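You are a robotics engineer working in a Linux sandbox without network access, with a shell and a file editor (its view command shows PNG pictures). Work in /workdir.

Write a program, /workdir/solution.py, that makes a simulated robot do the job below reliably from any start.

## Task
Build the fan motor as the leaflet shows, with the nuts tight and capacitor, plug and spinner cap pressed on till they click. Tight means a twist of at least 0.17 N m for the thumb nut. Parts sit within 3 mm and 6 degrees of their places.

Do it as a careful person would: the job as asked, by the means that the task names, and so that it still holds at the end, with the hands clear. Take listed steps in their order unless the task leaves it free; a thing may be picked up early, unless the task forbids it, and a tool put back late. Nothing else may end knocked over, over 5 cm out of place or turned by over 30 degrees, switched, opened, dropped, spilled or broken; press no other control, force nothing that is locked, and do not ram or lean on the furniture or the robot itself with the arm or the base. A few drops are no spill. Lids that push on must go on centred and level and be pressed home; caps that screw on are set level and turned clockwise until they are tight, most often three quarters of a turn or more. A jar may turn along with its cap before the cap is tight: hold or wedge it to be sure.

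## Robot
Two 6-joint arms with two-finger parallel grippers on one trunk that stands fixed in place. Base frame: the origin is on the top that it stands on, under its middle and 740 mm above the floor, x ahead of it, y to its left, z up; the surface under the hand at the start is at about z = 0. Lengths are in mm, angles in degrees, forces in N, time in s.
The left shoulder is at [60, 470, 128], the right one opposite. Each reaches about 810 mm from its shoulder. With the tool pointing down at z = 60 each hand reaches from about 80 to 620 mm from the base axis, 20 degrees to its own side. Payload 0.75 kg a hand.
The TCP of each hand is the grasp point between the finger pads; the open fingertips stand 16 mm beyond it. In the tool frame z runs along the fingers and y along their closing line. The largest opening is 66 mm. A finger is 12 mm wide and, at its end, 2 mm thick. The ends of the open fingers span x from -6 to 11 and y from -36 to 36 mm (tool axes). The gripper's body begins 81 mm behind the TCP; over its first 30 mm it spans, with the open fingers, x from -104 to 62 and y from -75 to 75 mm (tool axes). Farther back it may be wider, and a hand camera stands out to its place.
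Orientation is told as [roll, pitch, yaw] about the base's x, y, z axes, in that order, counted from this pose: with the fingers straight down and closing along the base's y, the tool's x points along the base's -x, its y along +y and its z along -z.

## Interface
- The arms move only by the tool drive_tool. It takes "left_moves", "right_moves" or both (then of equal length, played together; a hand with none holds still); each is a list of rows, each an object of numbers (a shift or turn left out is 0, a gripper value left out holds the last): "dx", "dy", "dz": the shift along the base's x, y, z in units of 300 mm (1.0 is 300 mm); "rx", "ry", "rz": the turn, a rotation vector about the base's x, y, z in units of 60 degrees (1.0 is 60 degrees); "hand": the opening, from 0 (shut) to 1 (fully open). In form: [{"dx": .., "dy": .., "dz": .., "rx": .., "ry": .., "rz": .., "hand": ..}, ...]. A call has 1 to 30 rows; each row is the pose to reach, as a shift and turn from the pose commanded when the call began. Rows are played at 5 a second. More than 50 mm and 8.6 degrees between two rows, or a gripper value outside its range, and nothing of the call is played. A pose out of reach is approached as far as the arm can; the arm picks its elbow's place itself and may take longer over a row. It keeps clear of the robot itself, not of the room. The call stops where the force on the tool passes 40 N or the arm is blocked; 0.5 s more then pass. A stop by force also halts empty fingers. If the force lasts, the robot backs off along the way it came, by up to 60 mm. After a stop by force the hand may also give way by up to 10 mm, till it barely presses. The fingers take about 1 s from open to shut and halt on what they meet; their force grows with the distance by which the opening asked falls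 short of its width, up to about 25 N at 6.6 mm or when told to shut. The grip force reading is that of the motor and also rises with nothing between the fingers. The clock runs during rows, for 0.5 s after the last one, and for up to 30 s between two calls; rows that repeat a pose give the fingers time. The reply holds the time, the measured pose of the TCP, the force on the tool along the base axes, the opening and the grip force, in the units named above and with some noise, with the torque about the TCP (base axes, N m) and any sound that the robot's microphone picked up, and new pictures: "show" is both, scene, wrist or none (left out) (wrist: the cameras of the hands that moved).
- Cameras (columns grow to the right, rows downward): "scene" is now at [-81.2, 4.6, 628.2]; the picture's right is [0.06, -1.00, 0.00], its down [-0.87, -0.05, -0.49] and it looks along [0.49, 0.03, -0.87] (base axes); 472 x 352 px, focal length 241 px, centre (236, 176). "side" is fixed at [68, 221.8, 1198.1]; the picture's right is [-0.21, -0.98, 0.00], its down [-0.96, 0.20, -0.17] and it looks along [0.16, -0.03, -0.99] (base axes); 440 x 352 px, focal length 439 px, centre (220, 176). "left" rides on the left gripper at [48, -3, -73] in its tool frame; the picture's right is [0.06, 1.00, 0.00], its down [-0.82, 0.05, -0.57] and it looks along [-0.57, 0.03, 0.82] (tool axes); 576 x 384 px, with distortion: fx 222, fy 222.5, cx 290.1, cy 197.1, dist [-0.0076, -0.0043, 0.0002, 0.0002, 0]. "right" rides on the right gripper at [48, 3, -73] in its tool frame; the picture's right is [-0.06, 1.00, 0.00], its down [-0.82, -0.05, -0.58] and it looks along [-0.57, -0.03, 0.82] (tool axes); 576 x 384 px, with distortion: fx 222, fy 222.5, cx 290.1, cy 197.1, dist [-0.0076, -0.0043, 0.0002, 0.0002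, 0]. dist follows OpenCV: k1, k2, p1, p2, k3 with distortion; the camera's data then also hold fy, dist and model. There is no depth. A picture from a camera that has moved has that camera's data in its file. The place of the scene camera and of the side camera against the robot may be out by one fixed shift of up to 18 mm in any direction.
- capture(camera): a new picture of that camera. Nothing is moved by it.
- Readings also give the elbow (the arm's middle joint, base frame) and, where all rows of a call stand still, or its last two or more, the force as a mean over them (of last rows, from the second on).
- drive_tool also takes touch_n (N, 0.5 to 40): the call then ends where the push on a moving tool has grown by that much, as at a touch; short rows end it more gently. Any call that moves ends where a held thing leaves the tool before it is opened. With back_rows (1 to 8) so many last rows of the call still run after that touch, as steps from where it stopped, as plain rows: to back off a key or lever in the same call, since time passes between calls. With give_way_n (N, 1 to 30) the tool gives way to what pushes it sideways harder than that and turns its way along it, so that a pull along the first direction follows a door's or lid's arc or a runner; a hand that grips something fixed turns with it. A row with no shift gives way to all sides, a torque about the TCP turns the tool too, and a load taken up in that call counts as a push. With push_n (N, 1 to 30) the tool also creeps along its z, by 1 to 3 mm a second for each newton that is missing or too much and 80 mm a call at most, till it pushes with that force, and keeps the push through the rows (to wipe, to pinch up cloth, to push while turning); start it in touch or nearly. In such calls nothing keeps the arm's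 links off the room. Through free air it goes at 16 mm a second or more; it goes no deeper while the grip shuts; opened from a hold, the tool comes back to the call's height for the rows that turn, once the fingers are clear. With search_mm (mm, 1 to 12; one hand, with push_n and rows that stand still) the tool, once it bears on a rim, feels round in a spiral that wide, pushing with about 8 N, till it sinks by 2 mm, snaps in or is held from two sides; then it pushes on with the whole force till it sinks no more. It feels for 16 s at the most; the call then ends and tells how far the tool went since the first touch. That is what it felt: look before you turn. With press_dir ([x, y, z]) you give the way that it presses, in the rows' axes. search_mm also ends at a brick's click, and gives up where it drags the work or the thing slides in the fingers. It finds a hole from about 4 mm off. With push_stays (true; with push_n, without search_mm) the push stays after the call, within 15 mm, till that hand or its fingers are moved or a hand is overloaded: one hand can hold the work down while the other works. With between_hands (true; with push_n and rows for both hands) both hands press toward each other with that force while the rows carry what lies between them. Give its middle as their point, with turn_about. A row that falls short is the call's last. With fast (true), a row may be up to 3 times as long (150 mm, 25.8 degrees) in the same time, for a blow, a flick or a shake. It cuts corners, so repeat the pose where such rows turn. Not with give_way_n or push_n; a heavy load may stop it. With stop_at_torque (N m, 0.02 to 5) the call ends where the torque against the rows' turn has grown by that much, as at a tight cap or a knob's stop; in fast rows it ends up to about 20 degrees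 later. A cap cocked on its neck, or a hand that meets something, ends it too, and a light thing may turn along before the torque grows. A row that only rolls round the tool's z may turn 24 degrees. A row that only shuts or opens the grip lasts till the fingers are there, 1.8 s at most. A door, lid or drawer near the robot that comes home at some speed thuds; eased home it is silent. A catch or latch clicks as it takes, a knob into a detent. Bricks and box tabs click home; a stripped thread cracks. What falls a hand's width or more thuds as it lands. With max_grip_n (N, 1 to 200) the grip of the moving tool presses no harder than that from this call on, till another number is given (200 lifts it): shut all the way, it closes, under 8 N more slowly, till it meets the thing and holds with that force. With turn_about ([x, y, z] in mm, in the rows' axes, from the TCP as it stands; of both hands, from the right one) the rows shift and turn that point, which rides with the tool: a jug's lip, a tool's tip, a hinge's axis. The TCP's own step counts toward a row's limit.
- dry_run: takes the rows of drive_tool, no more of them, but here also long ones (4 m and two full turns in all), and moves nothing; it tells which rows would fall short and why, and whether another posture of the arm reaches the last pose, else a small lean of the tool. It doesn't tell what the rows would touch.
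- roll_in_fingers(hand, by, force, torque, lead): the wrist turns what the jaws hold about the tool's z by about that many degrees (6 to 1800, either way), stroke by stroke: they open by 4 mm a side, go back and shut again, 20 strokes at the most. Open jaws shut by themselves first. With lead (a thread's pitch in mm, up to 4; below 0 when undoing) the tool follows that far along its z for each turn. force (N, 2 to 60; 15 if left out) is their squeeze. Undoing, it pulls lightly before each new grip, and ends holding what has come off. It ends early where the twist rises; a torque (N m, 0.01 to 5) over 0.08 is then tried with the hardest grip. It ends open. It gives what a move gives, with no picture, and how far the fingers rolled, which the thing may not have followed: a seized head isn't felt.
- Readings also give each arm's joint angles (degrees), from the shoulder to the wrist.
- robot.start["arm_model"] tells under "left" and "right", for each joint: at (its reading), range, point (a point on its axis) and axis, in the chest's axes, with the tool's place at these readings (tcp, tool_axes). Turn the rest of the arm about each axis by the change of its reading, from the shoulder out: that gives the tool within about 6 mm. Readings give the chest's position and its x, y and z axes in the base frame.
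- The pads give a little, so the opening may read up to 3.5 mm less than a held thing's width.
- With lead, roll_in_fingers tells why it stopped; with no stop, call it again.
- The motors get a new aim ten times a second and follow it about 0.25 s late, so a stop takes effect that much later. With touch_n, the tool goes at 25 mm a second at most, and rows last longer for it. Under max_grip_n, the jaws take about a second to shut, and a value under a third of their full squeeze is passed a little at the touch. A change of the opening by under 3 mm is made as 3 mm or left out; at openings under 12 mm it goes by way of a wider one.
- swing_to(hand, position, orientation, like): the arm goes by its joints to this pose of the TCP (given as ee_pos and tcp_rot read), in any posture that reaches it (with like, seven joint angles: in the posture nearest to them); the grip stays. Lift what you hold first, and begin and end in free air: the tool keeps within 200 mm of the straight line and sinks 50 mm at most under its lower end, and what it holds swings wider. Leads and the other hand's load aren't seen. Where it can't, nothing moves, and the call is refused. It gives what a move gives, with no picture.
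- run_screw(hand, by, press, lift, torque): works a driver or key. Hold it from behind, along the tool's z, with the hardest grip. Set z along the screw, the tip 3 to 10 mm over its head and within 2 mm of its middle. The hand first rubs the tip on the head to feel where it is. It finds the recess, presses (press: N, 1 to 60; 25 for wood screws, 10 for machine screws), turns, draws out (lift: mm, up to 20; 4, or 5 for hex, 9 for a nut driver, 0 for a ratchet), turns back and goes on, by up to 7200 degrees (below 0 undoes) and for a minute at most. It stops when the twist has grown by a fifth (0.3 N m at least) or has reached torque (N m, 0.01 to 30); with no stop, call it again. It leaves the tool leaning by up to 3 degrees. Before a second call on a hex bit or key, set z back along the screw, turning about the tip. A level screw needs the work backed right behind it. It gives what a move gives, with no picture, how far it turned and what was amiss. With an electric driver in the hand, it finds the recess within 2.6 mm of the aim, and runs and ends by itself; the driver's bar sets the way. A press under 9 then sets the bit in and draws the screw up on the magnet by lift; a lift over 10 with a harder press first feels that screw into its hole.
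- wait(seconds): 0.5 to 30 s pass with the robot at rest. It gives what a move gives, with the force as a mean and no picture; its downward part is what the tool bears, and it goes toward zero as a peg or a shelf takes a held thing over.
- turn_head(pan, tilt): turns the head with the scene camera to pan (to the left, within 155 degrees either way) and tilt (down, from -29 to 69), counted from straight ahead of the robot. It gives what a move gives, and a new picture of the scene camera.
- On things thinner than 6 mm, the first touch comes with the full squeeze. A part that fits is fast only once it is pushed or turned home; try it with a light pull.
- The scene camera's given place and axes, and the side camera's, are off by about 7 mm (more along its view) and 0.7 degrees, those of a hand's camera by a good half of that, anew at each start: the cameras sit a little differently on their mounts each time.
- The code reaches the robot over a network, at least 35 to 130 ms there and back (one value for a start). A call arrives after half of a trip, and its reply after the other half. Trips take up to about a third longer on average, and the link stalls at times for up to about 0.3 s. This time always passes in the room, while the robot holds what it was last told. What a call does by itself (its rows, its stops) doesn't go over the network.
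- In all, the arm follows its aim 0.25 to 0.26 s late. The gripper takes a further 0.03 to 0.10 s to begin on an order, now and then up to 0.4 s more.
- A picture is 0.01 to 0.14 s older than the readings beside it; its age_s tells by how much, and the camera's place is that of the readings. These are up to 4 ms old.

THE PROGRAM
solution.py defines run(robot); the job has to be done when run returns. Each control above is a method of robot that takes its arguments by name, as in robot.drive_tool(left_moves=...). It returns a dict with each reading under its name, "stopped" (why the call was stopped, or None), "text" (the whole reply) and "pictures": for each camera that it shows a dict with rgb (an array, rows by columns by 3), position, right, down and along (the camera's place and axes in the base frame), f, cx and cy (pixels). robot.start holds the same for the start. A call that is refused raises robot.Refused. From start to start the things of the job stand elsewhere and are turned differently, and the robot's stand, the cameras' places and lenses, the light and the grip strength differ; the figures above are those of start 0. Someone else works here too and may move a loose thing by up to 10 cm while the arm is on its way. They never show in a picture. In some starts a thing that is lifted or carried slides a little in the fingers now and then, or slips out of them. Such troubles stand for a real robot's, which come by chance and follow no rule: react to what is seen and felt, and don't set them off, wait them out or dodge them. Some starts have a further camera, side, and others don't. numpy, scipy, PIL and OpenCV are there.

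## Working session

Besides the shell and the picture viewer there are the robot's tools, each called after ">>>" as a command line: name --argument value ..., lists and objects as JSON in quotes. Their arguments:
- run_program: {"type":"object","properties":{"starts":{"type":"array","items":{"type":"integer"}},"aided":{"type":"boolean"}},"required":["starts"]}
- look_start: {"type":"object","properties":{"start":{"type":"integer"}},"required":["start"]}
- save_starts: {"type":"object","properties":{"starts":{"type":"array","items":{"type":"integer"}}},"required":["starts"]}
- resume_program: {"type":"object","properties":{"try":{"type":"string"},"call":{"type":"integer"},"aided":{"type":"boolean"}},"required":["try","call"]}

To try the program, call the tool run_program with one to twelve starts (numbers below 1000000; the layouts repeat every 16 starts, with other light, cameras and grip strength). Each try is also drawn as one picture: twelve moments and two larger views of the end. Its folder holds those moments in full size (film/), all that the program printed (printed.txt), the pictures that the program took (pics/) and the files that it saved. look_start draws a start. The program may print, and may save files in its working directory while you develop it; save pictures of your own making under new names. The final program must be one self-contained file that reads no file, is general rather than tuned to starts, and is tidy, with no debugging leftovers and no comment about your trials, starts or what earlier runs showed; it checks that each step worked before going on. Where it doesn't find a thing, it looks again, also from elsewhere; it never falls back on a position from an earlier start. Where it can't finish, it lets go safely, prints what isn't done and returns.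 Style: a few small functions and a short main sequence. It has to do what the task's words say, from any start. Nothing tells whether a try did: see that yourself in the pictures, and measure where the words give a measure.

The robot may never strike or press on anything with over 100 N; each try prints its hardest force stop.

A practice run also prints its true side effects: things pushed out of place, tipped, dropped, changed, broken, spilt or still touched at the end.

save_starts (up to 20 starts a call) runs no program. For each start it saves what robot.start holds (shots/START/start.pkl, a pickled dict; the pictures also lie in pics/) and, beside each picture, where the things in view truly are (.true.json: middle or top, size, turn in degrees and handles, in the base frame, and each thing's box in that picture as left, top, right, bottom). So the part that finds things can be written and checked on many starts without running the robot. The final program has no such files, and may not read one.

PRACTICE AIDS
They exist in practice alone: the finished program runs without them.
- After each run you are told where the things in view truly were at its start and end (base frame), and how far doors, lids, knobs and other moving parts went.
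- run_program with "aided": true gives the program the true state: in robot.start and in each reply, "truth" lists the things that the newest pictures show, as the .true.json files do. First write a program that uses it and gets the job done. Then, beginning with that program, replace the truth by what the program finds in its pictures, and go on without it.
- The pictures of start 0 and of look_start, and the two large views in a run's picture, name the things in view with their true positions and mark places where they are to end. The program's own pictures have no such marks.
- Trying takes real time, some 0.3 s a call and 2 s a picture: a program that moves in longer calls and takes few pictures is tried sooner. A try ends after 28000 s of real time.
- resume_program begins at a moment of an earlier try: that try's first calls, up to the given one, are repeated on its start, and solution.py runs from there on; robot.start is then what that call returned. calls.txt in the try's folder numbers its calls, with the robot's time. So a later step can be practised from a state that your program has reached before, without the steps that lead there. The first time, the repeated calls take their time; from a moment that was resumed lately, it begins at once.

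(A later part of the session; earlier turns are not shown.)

```bash
cd /workdir; grep -B3 -A3 STOP runs/007_start*/dev.txt | cut -c1-250; for s in 5 7 10 11 13; do echo == $s; grep "spot" runs/007_start$s/dev.txt | grep -v "q 1\.\|q 0\.[89]" | cut -c1-130; done
```

```text
runs/007_start0/dev.txt:[5 19s]    STOP stopped in row 12 (right hand): the arm was blocked (hand on the other arm); the commanded pose is now the measured one
runs/007_start0/dev.txt:[6 23s]    STOP stopped in row 14 (right hand): the arm was blocked (hand on the other arm); the commanded pose is now the measured one
runs/007_start0/dev.txt-[25 91s]   spot [384. 549.] impeller q 1.07 ev 244 [390.74 541.1   17.74] tilt 0
runs/007_start0/dev.txt-[25 91s]   spot [  87. -408.] stator yoke q 0.17 ev 8 [  66.19 -423.04   11.52] tilt 0
runs/007_start0/dev.txt-[25 91s]   spot [ 84. 399.] stator yoke q 0.08 ev 1 [ 57.33 421.78  12.19] tilt 1
--
runs/007_start1/dev.txt:[5 19s]    STOP stopped in row 11 (right hand): the arm was blocked (hand on the other arm); the commanded pose is now the measured one
runs/007_start1/dev.txt:[6 22s]    STOP stopped in row 13 (right hand): the arm was blocked (hand on the other arm); the commanded pose is now the measured one
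runs/007_start1/dev.txt-[25 91s]   spot [330. 516.] impeller q 1.01 ev 285 [340.12 511.66  18.02] tilt 0
runs/007_start1/dev.txt-[25 91s]   spot [ 105. -417.] stator yoke q 0.17 ev 8 [  92.11 -425.01   10.26] tilt 1
runs/007_start1/dev.txt-[25 91s]   spot [ 84. 402.] stator yoke q 0.12 ev 5 [ 96.06 438.81  11.8 ] tilt 1
--
runs/007_start10/dev.txt:[5 19s]    STOP stopped in row 11 (right hand): the arm was blocked (hand on the other arm); the commanded pose is now the measured one
runs/007_start10/dev.txt:[6 22s]    STOP stopped in row 12 (right hand): the arm was blocked (hand on the other arm); the commanded pose is now the measured one
runs/007_start10/dev.txt-[25 92s]   spot [297. 600.] impeller q 0.98 ev 230 [279.15 599.36  17.94] tilt 1
runs/007_start10/dev.txt-[25 92s]   spot [  84. -408.] stator yoke q 0.15 ev 7 [  64.61 -420.22   14.67] tilt 0
runs/007_start10/dev.txt-[25 92s]   spot [ 90. 399.] stator yoke q 0.11 ev 3 [100.81 433.78  12.98] tilt 0
--
runs/007_start10/dev.txt-[25 92s]   spot [ 228. -270.] rotor q -0.06 ev -18 [ 228.48 -274.26   70.34] tilt 1
runs/007_start10/dev.txt-[25 92s]   spot [ 318. -414.] rotor q 0.31 ev 20 [ 308.46 -479.58   72.6 ] tilt 0
runs/007_start10/dev.txt-[25 92s]   spot [489. 216.] rotor q 0.44 ev 40 [501.35 179.12  22.29] tilt 90
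runs/007_start10/dev.txt:[35 137s]    STOP stopped in row 19 (left hand): the force on the tool passed its limit at 49 N (the readings are from after the stop); the commanded pose is now the measured one
runs/007_start10/dev.txt-[82 305s]   spot [414.  54.] red pole q 0.55 ev 84 [414.99  54.74  24.49] tilt 1
runs/007_start10/dev.txt-[82 305s]   spot [237.  33.] red pole q 0.59 ev 109 [237.04  34.36  24.13] tilt 1
runs/007_start10/dev.txt-[82 305s]   spot [432.  51.] red pole q 0.55 ev 83 [414.95  54.73  24.05] tilt 1
--
runs/007_start11/dev.txt:[5 19s]    STOP stopped in row 10 (right hand): the arm was blocked (hand on the other arm); the commanded pose is now the measured one
runs/007_start11/dev.txt:[6 21s]    STOP stopped in row 9 (right hand): the arm was blocked (hand on the other arm); the commanded pose is now the measured one
runs/007_start11/dev.txt-[26 91s]   spot [372. 540.] impeller q 1.06 ev 235 [360.7  528.46  17.45] tilt 1
runs/007_start11/dev.txt-[26 91s]   spot [  87. -405.] stator yoke q 0.13 ev 5 [  73.95 -426.61   11.41] tilt 0
runs/007_start11/dev.txt-[26 91s]   spot [225. 336.] stator yoke q 0.70 ev 200 [224.14 332.12  13.11] tilt 0
--
runs/007_start13/dev.txt:[5 18s]    STOP stopped in row 11 (right hand): the arm was blocked (hand on the other arm); the commanded pose is now the measured one
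runs/007_start13/dev.txt:[6 21s]    STOP stopped in row 12 (right hand): the arm was blocked (hand on the other arm); the commanded pose is now the measured one
runs/007_start13/dev.txt-[25 90s]   spot [465. 522.] impeller q 1.12 ev 313 [471.14 515.32  15.35] tilt 1
runs/007_start13/dev.txt-[25 90s]   spot [  84. -405.] stator yoke q 0.17 ev 7 [  67.25 -430.91   11.24] tilt 0
runs/007_start13/dev.txt-[25 90s]   spot [123. 303.] stator yoke q 0.74 ev 240 [124.63 303.56  13.76] tilt 0
== 5
[25 94s]   spot [  93. -411.] stator yoke q 0.14 ev 6 [  78.5  -431.96   10.87] tilt 0
[25 94s]   spot [114. 435.] stator yoke q 0.08 ev 2 [ 95.54 435.65  10.87] tilt 1
[25 94s]   spot [  90. -474.] stator yoke q 0.13 ev 5 [  91.81 -442.55   10.6 ] tilt 0
[25 94s]   spot [ 69. 393.] stator yoke q 0.10 ev 3 [ 58.99 420.26  11.73] tilt 0
[25 94s]   spot [123. 258.] stator yoke q 0.67 ev 192 [122.77 249.74  14.61] tilt 0
[25 94s]   spot [ 336. -459.] stator yoke q 0.26 ev 30 [ 320.16 -459.88   15.41] tilt 1
[25 94s]   spot [111. 495.] stator yoke q 0.11 ev 3 [108.35 467.02  12.51] tilt 1
[25 94s]   spot [336. 429.] end shield q 0.74 ev 299 [334.84 428.18  20.13] tilt 0
[25 94s]   spot [516. 462.] end shield q 0.36 ev 63 [536.29 462.03  18.7 ] tilt 179
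[25 94s]   spot [513. 402.] end shield q 0.39 ev 66 [525.72 393.87  17.26] tilt 180
[25 94s]   spot [ 522. -294.] end shield q 0.18 ev 7 [ 542.72 -338.17   17.6 ] tilt 180
[25 94s]   spot [513. 141.] end shield q 0.38 ev 73 [545.23 165.04  17.71] tilt 1
[25 94s]   spot [588. 465.] end shield q 0.33 ev 52 [546.52 455.44  19.57] tilt 179
[25 94s]   spot [585. 405.] end shield q 0.37 ev 61 [570.02 386.47  20.6 ] tilt 1
[25 94s]   spot [435.  39.] rotor q 0.62 ev 69 [428.81  38.26  78.94] tilt 1
[25 94s]   spot [420. 171.] rotor q 0.44 ev 37 [481.35 200.89  72.36] tilt 0
[25 94s]   spot [111. 135.] rotor q 0.01 ev -9 [123.   179.87  21.09] tilt 89
[25 94s]   spot [39. 12.] rotor q 0.27 ev 10 [39.7  -0.39 72.51] tilt 0
[25 94s]   spot [ 30. -18.] rotor q 0.29 ev 9 [34.44 -3.33 67.41] tilt 1
[25 94s]   spot [318.  84.] rotor q 0.16 ev 2 [309.8  147.16  94.35] tilt 0
[25 94s]   spot [ 486. -252.] rotor q 0.34 ev 19 [ 490.9  -301.86   23.16] tilt 90
[78 308s]   spot [ 378. -204.] red pole q 0.68 ev 142 [ 380.52 -204.77   25.05] tilt 1
[78 308s]   spot [180. 147.] red pole q 0.67 ev 135 [181.29 146.04  25.83] tilt 0
[78 308s]   spot [ 396. -204.] red pole q 0.58 ev 117 [ 381.61 -205.38   25.62] tilt 2
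[78 308s]   spot [198. 147.] red pole q 0.67 ev 150 [179.73 146.39  25.3 ] tilt 1
[78 308s]   spot [ 360. -204.] red pole q 0.78 ev 162 [ 380.54 -204.7    24.86] tilt 1
[78 308s]   spot [162. 147.] red pole q 0.69 ev 147 [181.11 146.45  26.61] tilt 1
[78 308s]   spot [432. 117.] red pole q -0.11 ev -21 [440.25 115.75  27.51] tilt 180
[78 308s]   spot [ 408. -189.] red pole q 0.37 ev 44 [ 384.98 -204.54   25.98] tilt 179
[78 308s]   spot [ 462. -165.] yellow pole q 0.69 ev 135 [ 459.04 -164.68   23.85] tilt 1
[78 308s]   spot [ 306. -198.] yellow pole q 0.72 ev 159 [ 310.38 -195.75   24.51] tilt 1
[78 308s]   spot [ 450. -156.] yellow pole q 0.68 ev 128 [ 458.97 -164.67   23.89] tilt 1
[78 308s]   spot [ 432. -123.] spacer q 0.26 ev 7 [ 443.37 -111.89   19.22] tilt 91
[78 308s]   spot [ 474. -156.] yellow pole q 0.69 ev 135 [ 459.56 -164.64   24.87] tilt 1
[78 308s]   spot [ 489. -150.] yellow pole q 0.41 ev 57 [ 463.08 -164.39   25.83] tilt 12
[78 308s]   spot [ 471. -177.] yellow pole q 0.69 ev 154 [ 459.55 -164.63   24.92] tilt 1
[78 308s]   spot [ 30. -30.] capacitor q 0.47 ev 78 [ 28.96 -15.89  19.55] tilt 30
[78 308s]   spot [39. -9.] capacitor q 0.59 ev 96 [ 40.67 -12.53  20.66] tilt 90
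[78 308s]   spot [ 483. -267.] capacitor q 0.73 ev 116 [ 491.81 -254.11   19.04] tilt 134
[78 308s]   spot [ 483. -297.] capacitor q 0.67 ev 92 [ 490.71 -300.39   20.35] tilt 137
[78 308s]   spot [ 483. -318.] capacitor q 0.68 ev 104 [ 493.53 -320.71   17.14] tilt 139
[78 308s]   spot [300. 168.] plug q 0.23 ev -0 [308.38 184.14  55.72] tilt 5
[78 308s]   spot [39. 12.] capacitor q 0.51 ev 78 [42.03  3.29 21.91] tilt 90
[78 308s]   spot [ 483. -351.] capacitor q 0.52 ev 88 [ 507.99 -347.89   16.54] tilt 0
== 7
[25 91s]   spot [  81. -405.] stator yoke q 0.13 ev 6 [  65.22 -430.05   11.22] tilt 0
[25 91s]   spot [ 78. 399.] stator yoke q 0.15 ev 10 [ 88.94 433.22  13.25] tilt 0
[25 91s]   spot [186. 315.] stator yoke q 0.67 ev 170 [185.05 313.29  14.08] tilt 0
[25 91s]   spot [108. 489.] stator yoke q 0.14 ev 9 [ 90.55 443.4   11.46] tilt 1
[25 91s]   spot [ 114. -456.] stator yoke q 0.13 ev 5 [  95.16 -434.59   11.97] tilt 0
[25 91s]   spot [  45. -453.] stator yoke q 0.11 ev 3 [  54.36 -439.16   12.11] tilt 1
[25 91s]   spot [ 54. 459.] stator yoke q 0.14 ev 8 [ 85.49 434.99  10.95] tilt 0
[25 91s]   spot [537. 141.] end shield q 0.31 ev 52 [535.43 109.16  20.86] tilt 179
[25 91s]   spot [537. -24.] end shield q 0.39 ev 79 [576.4  -10.66  21.62] tilt 0
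[25 91s]   spot [150. -27.] rotor q 0.63 ev 70 [109.2  -28.35  20.54] tilt 90
[25 91s]   spot [309. -12.] rotor q 0.21 ev 7 [306.93 -13.33  80.51] tilt 0
[25 91s]   spot [186. 153.] rotor q 0.10 ev -11 [188.65 155.86  70.19] tilt 0
[25 91s]   spot [102.  75.] rotor q 0.04 ev -4 [106.95  77.33  69.56] tilt 0
[25 91s]   spot [ 231. -195.] rotor q 0.08 ev -8 [ 188.92 -194.55   25.36] tilt 90
[25 91s]   spot [ 318. -384.] rotor q 0.27 ev 14 [ 317.35 -382.1    69.36] tilt 0
[25 91s]   spot [33.  0.] rotor q 0.29 ev 5 [-15.69   1.    70.42] tilt 0
[60 231s]   spot [264.  33.] red pole q 0.67 ev 118 [262.46  32.58  25.38] tilt 0
[60 231s]   spot [ 165. -324.] red pole q -0.18 ev -32 [ 157.82 -340.81   15.45] tilt 90
[60 231s]   spot [ 171. -342.] red pole q -0.10 ev -27 [ 142.71 -360.15   14.76] tilt 90
[60 231s]   spot [246.  33.] red pole q 0.68 ev 118 [262.49  32.58  25.25] tilt 0
[60 231s]   spot [ 180. -231.] red pole q 0.39 ev 35 [ 176.36 -235.19   25.73] tilt 0
[60 231s]   spot [ 162. -306.] red pole q -0.13 ev -18 [ 139.42 -321.88   15.46] tilt 90
[60 231s]   spot [282.  30.] red pole q 0.61 ev 105 [262.56  32.62  24.8 ] tilt 0
[60 231s]   spot [ 312. -213.] red pole q 0.41 ev 59 [ 315.86 -217.85   35.41] tilt 179
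[60 231s]   spot [ 246. -126.] yellow pole q 0.67 ev 122 [ 240.31 -125.95   36.74] tilt 0
[60 231s]   spot [ 231. -126.] yellow pole q 0.72 ev 138 [ 240.71 -125.96   36.83] tilt 1
[60 231s]   spot [ 345. -156.] thumb nut q 0.75 ev 71 [ 354.61 -138.15   20.94] tilt 0
[60 231s]   spot [ 345. -219.] yellow pole q 0.30 ev 22 [ 316.11 -215.64   38.02] tilt 0
[60 231s]   spot [306. -15.] capacitor q 0.78 ev 198 [308.88 -12.87  18.86] tilt 91
[60 231s]   spot [ 36. -12.] capacitor q 0.53 ev 81 [ 26.27 -25.52  20.21] tilt 90
[60 231s]   spot [ 480. -390.] plug q 0.40 ev 29 [ 498.73 -393.04   14.96] tilt 89
[60 231s]   spot [ 480. -423.] plug q 0.65 ev 74 [ 496.96 -432.28   13.62] tilt 140
[60 231s]   spot [ 312. -375.] capacitor q 0.49 ev 67 [ 318.31 -389.11    6.59] tilt 90
[60 231s]   spot [36.  9.] capacitor q 0.39 ev 55 [ 34.03 -12.43  24.82] tilt 34
[60 231s]   spot [ 315. -396.] capacitor q 0.42 ev 60 [ 317.35 -387.49   13.37] tilt 81
== 10
[25 92s]   spot [  84. -408.] stator yoke q 0.15 ev 7 [  64.61 -420.22   14.67] tilt 0
[25 92s]   spot [ 90. 399.] stator yoke q 0.11 ev 3 [100.81 433.78  12.98] tilt 0
[25 92s]   spot [156. 264.] stator yoke q 0.62 ev 150 [153.98 258.34  13.57] tilt 0
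[25 92s]   spot [ 111. -462.] stator yoke q 0.13 ev 5 [  79.32 -425.35   13.11] tilt 1
[25 92s]   spot [126. 447.] stator yoke q 0.11 ev 3 [ 99.48 432.08  14.35] tilt 0
[25 92s]   spot [  48. -456.] stator yoke q 0.15 ev 6 [  59.4  -422.88   11.73] tilt 1
[25 92s]   spot [ 30. 399.] stator yoke q 0.10 ev 2 [ 59.08 422.62  13.69] tilt 0
[25 92s]   spot [ 363. -312.] rotor q 0.70 ev 84 [ 359.93 -305.88   68.18] tilt 0
[25 92s]   spot [ 168. -201.] rotor q 0.06 ev -3 [ 167.4  -190.16   80.95] tilt 1
[25 92s]   spot [363. 261.] rotor q -0.09 ev -7 [388.34 186.87  32.13] tilt 90
[25 92s]   spot [ 576. -234.] rotor q -0.03 ev -17 [ 565.85 -286.76   19.03] tilt 91
[25 92s]   spot [ 228. -270.] rotor q -0.06 ev -18 [ 228.48 -274.26   70.34] tilt 1
[25 92s]   spot [ 318. -414.] rotor q 0.31 ev 20 [ 308.46 -479.58   72.6 ] tilt 0
[25 92s]   spot [489. 216.] rotor q 0.44 ev 40 [501.35 179.12  22.29] tilt 90
[82 305s]   spot [414.  54.] red pole q 0.55 ev 84 [414.99  54.74  24.49] tilt 1
[82 305s]   spot [237.  33.] red pole q 0.59 ev 109 [237.04  34.36  24.13] tilt 1
[82 305s]   spot [432.  51.] red pole q 0.55 ev 83 [414.95  54.73  24.05] tilt 1
[82 305s]   spot [231.  51.] red pole q 0.60 ev 115 [237.06  34.35  24.09] tilt 1
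[82 305s]   spot [396.  57.] red pole q 0.54 ev 82 [415.01  54.65  24.24] tilt 1
[82 305s]   spot [240.  15.] red pole q 0.52 ev 77 [236.85  34.42  24.39] tilt 1
[82 305s]   spot [231.  -9.] red pole q -0.05 ev -16 [236.84  24.33  36.75] tilt 179
[82 305s]   spot [ 171. -150.] spacer q 0.41 ev 20 [ 170.35 -147.4    16.75] tilt 0
[82 305s]   spot [204. 123.] thumb nut q 0.63 ev 61 [205.35 121.26   9.64] tilt 179
[82 305s]   spot [ 285. -180.] spacer q 0.76 ev 67 [ 285.91 -178.86   18.82] tilt 1
[82 305s]   spot [450. -87.] yellow pole q 0.46 ev 64 [448.25 -86.15  25.9 ] tilt 0
[82 305s]   spot [ 462. -279.] yellow pole q 0.71 ev 146 [ 455.19 -279.7    23.7 ] tilt 0
[82 305s]   spot [ 453. -303.] yellow pole q 0.45 ev 69 [ 456.06 -279.03   25.71] tilt 180
[82 305s]   spot [441. -99.] yellow pole q 0.40 ev 43 [450.27 -85.12  24.65] tilt 0
[82 305s]   spot [459. -75.] yellow pole q 0.42 ev 40 [446.97 -88.09  25.79] tilt 1
[82 305s]   spot [ 330. -132.] thumb nut q 0.45 ev 28 [ 339.55 -145.52   20.52] tilt 16
[82 305s]   spot [ 159. -129.] thumb nut q 0.21 ev 2 [ 170.12 -144.99   18.02] tilt 179
[82 305s]   spot [ 162. -201.] capacitor q 0.65 ev 149 [ 165.92 -196.99   16.67] tilt 90
[82 305s]   spot [ 45. -54.] capacitor q 0.33 ev 22 [ 21.88 -34.6   19.02] tilt 25
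[82 305s]   spot [ 309. -396.] capacitor q 0.58 ev 105 [ 311.2  -404.09   17.27] tilt 0
[82 305s]   spot [ 519. -339.] capacitor q 0.35 ev 44 [ 527.48 -350.18   24.24] tilt 126
[82 305s]   spot [ 540. -339.] capacitor q 0.38 ev 44 [ 540.89 -356.71   14.89] tilt 180
[82 305s]   spot [45. 15.] capacitor q 0.37 ev 33 [41.94 10.32 16.6 ] tilt 180
[82 305s]   spot [39. -6.] capacitor q 0.41 ev 37 [32.34 -2.99 19.5 ] tilt 25
== 11
[26 91s]   spot [  87. -405.] stator yoke q 0.13 ev 5 [  73.95 -426.61   11.41] tilt 0
[26 91s]   spot [225. 336.] stator yoke q 0.70 ev 200 [224.14 332.12  13.11] tilt 0
[26 91s]   spot [ 81. 399.] stator yoke q 0.10 ev 2 [ 61.46 421.14  14.57] tilt 1
[26 91s]   spot [117. 471.] stator yoke q 0.10 ev 3 [110.99 460.15  14.39] tilt 0
[26 91s]   spot [ 123. -453.] stator yoke q 0.14 ev 6 [  83.68 -425.48   11.2 ] tilt 0
[26 91s]   spot [ 363. -477.] stator yoke q 0.24 ev 27 [ 368.52 -511.58   11.26] tilt 1
[26 91s]   spot [  45. -450.] stator yoke q 0.14 ev 6 [  84.09 -425.78   10.86] tilt 0
[26 91s]   spot [ 180. -189.] rotor q 0.22 ev 6 [ 180.99 -185.5    69.38] tilt 1
[26 91s]   spot [375.  45.] rotor q 0.19 ev 4 [414.57  38.25  33.03] tilt 90
[26 91s]   spot [ 447. -321.] rotor q 0.29 ev 16 [ 417.68 -328.95   21.18] tilt 90
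[26 91s]   spot [ 381. -264.] rotor q 0.31 ev 19 [ 372.5  -336.09   67.28] tilt 0
[26 91s]   spot [ 342. -180.] rotor q 0.08 ev -8 [ 344.68 -182.61   82.74] tilt 0
[26 91s]   spot [ 372. -336.] rotor q 0.29 ev 15 [ 372.72 -335.62   66.53] tilt 1
[26 91s]   spot [45. 15.] rotor q 0.31 ev 8 [-13.19  15.86  73.23] tilt 1
[71 275s]   spot [ 180. -189.] rotor q 0.21 ev 7 [ 179.57 -183.41   69.44] tilt 0
[71 275s]   spot [ 447. -321.] rotor q 0.15 ev 3 [ 416.63 -324.38   21.96] tilt 89
[71 275s]   spot [375.  45.] rotor q 0.13 ev 2 [380.13  54.58  69.71] tilt 0
[71 275s]   spot [39.  0.] rotor q 0.34 ev 11 [ 17.67 -22.06  71.42] tilt 1
[71 275s]   spot [ 381. -264.] rotor q 0.22 ev 9 [ 372.89 -293.17   20.22] tilt 90
[71 275s]   spot [ 30. -27.] rotor q 0.30 ev 9 [ 14.12 -25.36  67.51] tilt 1
[71 275s]   spot [ 375. -339.] rotor q 0.34 ev 20 [ 372.57 -333.32   70.18] tilt 0
[71 275s]   spot [ 471. -255.] red pole q 0.62 ev 119 [ 470.96 -254.09   22.97] tilt 0
[71 275s]   spot [228.  -6.] red pole q 0.69 ev 128 [233.74  -6.74  24.48] tilt 1
[71 275s]   spot [ 486. -267.] red pole q 0.61 ev 114 [ 470.94 -254.02   23.16] tilt 0
[71 275s]   spot [246.  -9.] red pole q 0.68 ev 126 [233.7   -6.73  24.51] tilt 0
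[71 275s]   spot [ 453. -249.] red pole q 0.63 ev 125 [ 470.94 -254.02   23.18] tilt 0
[71 275s]   spot [ 516. -279.] red pole q 0.05 ev -20 [ 486.01 -261.62   14.26] tilt 90
[71 275s]   spot [213. -66.] red pole q 0.35 ev 39 [214.88 -76.59  25.4 ] tilt 180
[71 275s]   spot [ 489. -249.] red pole q 0.64 ev 107 [ 470.99 -254.18   22.79] tilt 0
[71 275s]   spot [ 432. -138.] thumb nut q 0.72 ev 81 [ 430.99 -137.69   22.36] tilt 179
[71 275s]   spot [249. 219.] thumb nut q 0.66 ev 68 [248.91 217.41   9.95] tilt 179
[71 275s]   spot [216. -84.] yellow pole q 0.70 ev 136 [214.82 -76.76  24.72] tilt 0
[71 275s]   spot [ 204. -126.] thumb nut q 0.59 ev 48 [ 201.9  -124.39    9.11] tilt 179
[71 275s]   spot [225.  75.] yellow pole q 0.61 ev 106 [218.32  76.94  25.48] tilt 0
[71 275s]   spot [210.  75.] yellow pole q 0.62 ev 108 [218.31  76.93  25.48] tilt 0
[71 275s]   spot [213. -69.] yellow pole q 0.70 ev 138 [214.79 -76.76  24.82] tilt 0
[71 275s]   spot [ 192. -117.] thumb nut q 0.65 ev 63 [ 201.04 -124.03   10.46] tilt 180
[71 275s]   spot [330. -81.] thumb nut q 0.41 ev 26 [344.69 -86.67  20.38] tilt 179
[71 275s]   spot [ 183. -189.] capacitor q 0.49 ev 71 [ 178.52 -193.34   15.67] tilt 61
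[71 275s]   spot [42.  9.] capacitor q 0.52 ev 94 [ 33.61 -11.63  17.34] tilt 23
[71 275s]   spot [525. 348.] capacitor q 0.48 ev 50 [549.16 341.25  21.26] tilt 138
[71 275s]   spot [ 42. -12.] capacitor q 0.50 ev 69 [ 33.85 -13.29  16.33] tilt 36
[71 275s]   spot [ 30. -30.] capacitor q 0.46 ev 46 [ 26.45 -30.86  17.85] tilt 90
[71 275s]   spot [546. 273.] plug q 0.60 ev 78 [562.12 271.76  14.34] tilt 88
== 13
[25 90s]   spot [  84. -405.] stator yoke q 0.17 ev 7 [  67.25 -430.91   11.24] tilt 0
[25 90s]   spot [123. 303.] stator yoke q 0.74 ev 240 [124.63 303.56  13.76] tilt 0
[25 90s]   spot [111. 495.] stator yoke q 0.18 ev 12 [100.57 483.25  11.48] tilt 1
[25 90s]   spot [114. 435.] stator yoke q 0.15 ev 7 [ 55.03 418.76  14.47] tilt 1
[25 90s]   spot [ 117. -456.] stator yoke q 0.15 ev 7 [  96.42 -436.29   12.67] tilt 0
[25 90s]   spot [  33. -462.] stator yoke q 0.12 ev 5 [  78.83 -447.54   10.03] tilt 1
[25 90s]   spot [ 45. 399.] stator yoke q 0.17 ev 8 [ 49.28 419.88  14.72] tilt 1
[25 90s]   spot [552. 114.] end shield q 0.34 ev 58 [551.83 100.27  18.37] tilt 179
[25 90s]   spot [531. 270.] end shield q 0.45 ev 106 [550.23 268.8   19.73] tilt 179
[25 90s]   spot [528. -48.] end shield q 0.37 ev 68 [569.89 -50.34  19.24] tilt 179
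[25 90s]   spot [537. 183.] end shield q 0.39 ev 69 [551.45 213.61  20.53] tilt 179
[25 90s]   spot [ 174. -255.] rotor q 0.11 ev -3 [ 178.54 -247.59   68.46] tilt 1
[25 90s]   spot [ 501. -270.] rotor q 0.65 ev 69 [ 495.68 -267.63   70.7 ] tilt 0
[25 90s]   spot [447.  42.] rotor q 0.45 ev 30 [517.06  41.24  73.53] tilt 0
[25 90s]   spot [ 264. -207.] rotor q 0.07 ev -12 [ 270.33 -197.99   81.34] tilt 0
[25 90s]   spot [192. 129.] rotor q -0.02 ev -22 [196.22 131.68  68.98] tilt 1
[25 90s]   spot [285.  36.] rotor q 0.17 ev -4 [308.01  45.43  93.  ] tilt 0
[25 90s]   spot [498. 183.] rotor q 0.49 ev 51 [514.75 174.79  19.53] tilt 90
[69 264s]   spot [141. -24.] red pole q 0.70 ev 131 [138.94 -21.21  23.72] tilt 1
[69 264s]   spot [348.  -9.] red pole q 0.45 ev 72 [344.05  -7.51  35.56] tilt 180
[69 264s]   spot [ 492. -102.] red pole q -0.02 ev -33 [ 485.69 -114.91   11.45] tilt 89
[69 264s]   spot [330.  -6.] red pole q 0.50 ev 76 [343.66  -7.74  36.27] tilt 0
[69 264s]   spot [162. -33.] red pole q 0.70 ev 130 [139.02 -21.23  23.83] tilt 0
[69 264s]   spot [ 426. -111.] red pole q 0.37 ev 41 [436.26 -94.24  36.32] tilt 179
[69 264s]   spot [138. -48.] red pole q 0.45 ev 64 [139.95 -21.46  24.82] tilt 180
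[69 264s]   spot [ 288. -297.] thumb nut q 0.68 ev 69 [ 289.39 -296.33   10.12] tilt 170
[69 264s]   spot [342.  -9.] yellow pole q 0.71 ev 162 [343.78  -7.68  36.45] tilt 0
[69 264s]   spot [ 435. -105.] yellow pole q 0.63 ev 122 [437.8  -95.65  36.48] tilt 1
[69 264s]   spot [471. -99.] yellow pole q 0.12 ev -2 [ 440.71 -110.44   38.81] tilt 0
[69 264s]   spot [ 300. -288.] thumb nut q 0.77 ev 92 [ 289.1  -296.77    9.9 ] tilt 179
[69 264s]   spot [ 504. -111.] spacer q -0.07 ev -8 [ 509.73 -107.87    8.74] tilt 90
[69 264s]   spot [ 465. -114.] yellow pole q 0.22 ev 7 [441.57 -97.29  34.92] tilt 179
[69 264s]   spot [ 504. -126.] spacer q -0.06 ev -8 [ 505.52 -117.33    9.33] tilt 91
[69 264s]   spot [ 315. -396.] capacitor q 0.44 ev 64 [ 321.84 -393.24    5.49] tilt 90
```

View /workdir/runs/007_start10/film.png

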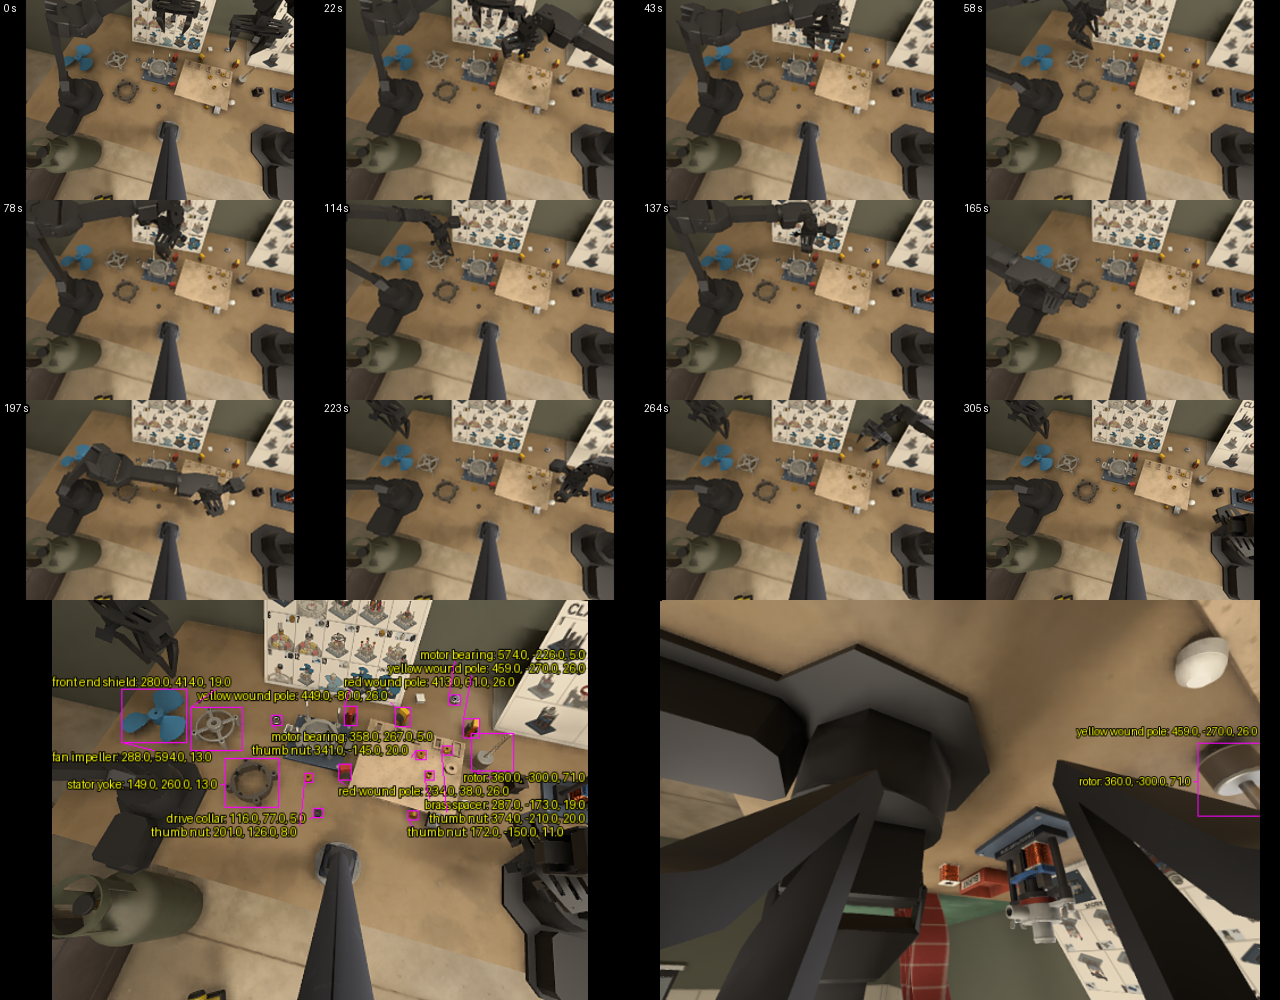

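```bash
cd /workdir; wc -l src/*.py tools/* exp/*; ls runs
```

```text
    85 src/a_geom.py
   186 src/b_solid.py
   137 src/c_models.py
   117 src/d_arm.py
   237 src/e_view.py
   194 src/f_find.py
    69 src/g_calibrate.py
   124 src/h_plan.py
   148 src/i_bench.py
    20 tools/an1.py
    13 tools/an2.py
    19 tools/an3.py
    20 tools/an4.py
    52 tools/cal0.py
    20 tools/cal1.py
    27 tools/cal2.py
     7 tools/cal3.py
    24 tools/det1.py
     8 tools/det2.py
    48 tools/dev.py
    40 tools/devlog.py
    11 tools/dry.py
     6 tools/f1.py
    17 tools/f2.py
    17 tools/f3.py
    16 tools/f4.py
    32 tools/f_arm.py
    26 tools/f_base.py
     9 tools/f_base2.py
    22 tools/f_base3.py
    12 tools/f_base4.py
    45 tools/f_fing.py
    56 tools/fake.py
    11 tools/gt.py
    27 tools/kin.py
    15 tools/logs.py
    33 tools/m_base.py
    20 tools/m_board.py
    13 tools/m_board2.py
    17 tools/m_board3.py
    31 tools/m_fing.py
    59 tools/m_parts.py
    15 tools/m_pole.py
     3 tools/mk.sh
    22 tools/mont.py
     7 tools/occ.py
    31 tools/paint.py
     4 tools/pv.py
    12 tools/shots.py
     7 tools/show.py
    37 tools/sv.py
     6 tools/t1.py
    16 tools/t2.py
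     5 tools/t3.py
     7 tools/t4.py
    13 tools/t5.py
     5 tools/tcal.py
   108 tools/vis0.py
    17 exp/e1.py
    43 exp/e2.py
    43 exp/e3.py
    55 exp/e4.py
    15 exp/e5.py
    10 exp/e6.py
    34 exp/lib0.py
  2605 total
002_start0
003_start0
004_start0
004_start1
004_start2
004_start4
004_start5
004_start6
005_start0
005_start1
006_start0
006_start1
006_start2
006_start4
006_start5
006_start6
006_start7
006_start8
007_start0
007_start1
007_start10
007_start11
007_start12
007_start13
007_start14
007_start15
007_start2
007_start5
007_start7
007_start9
```

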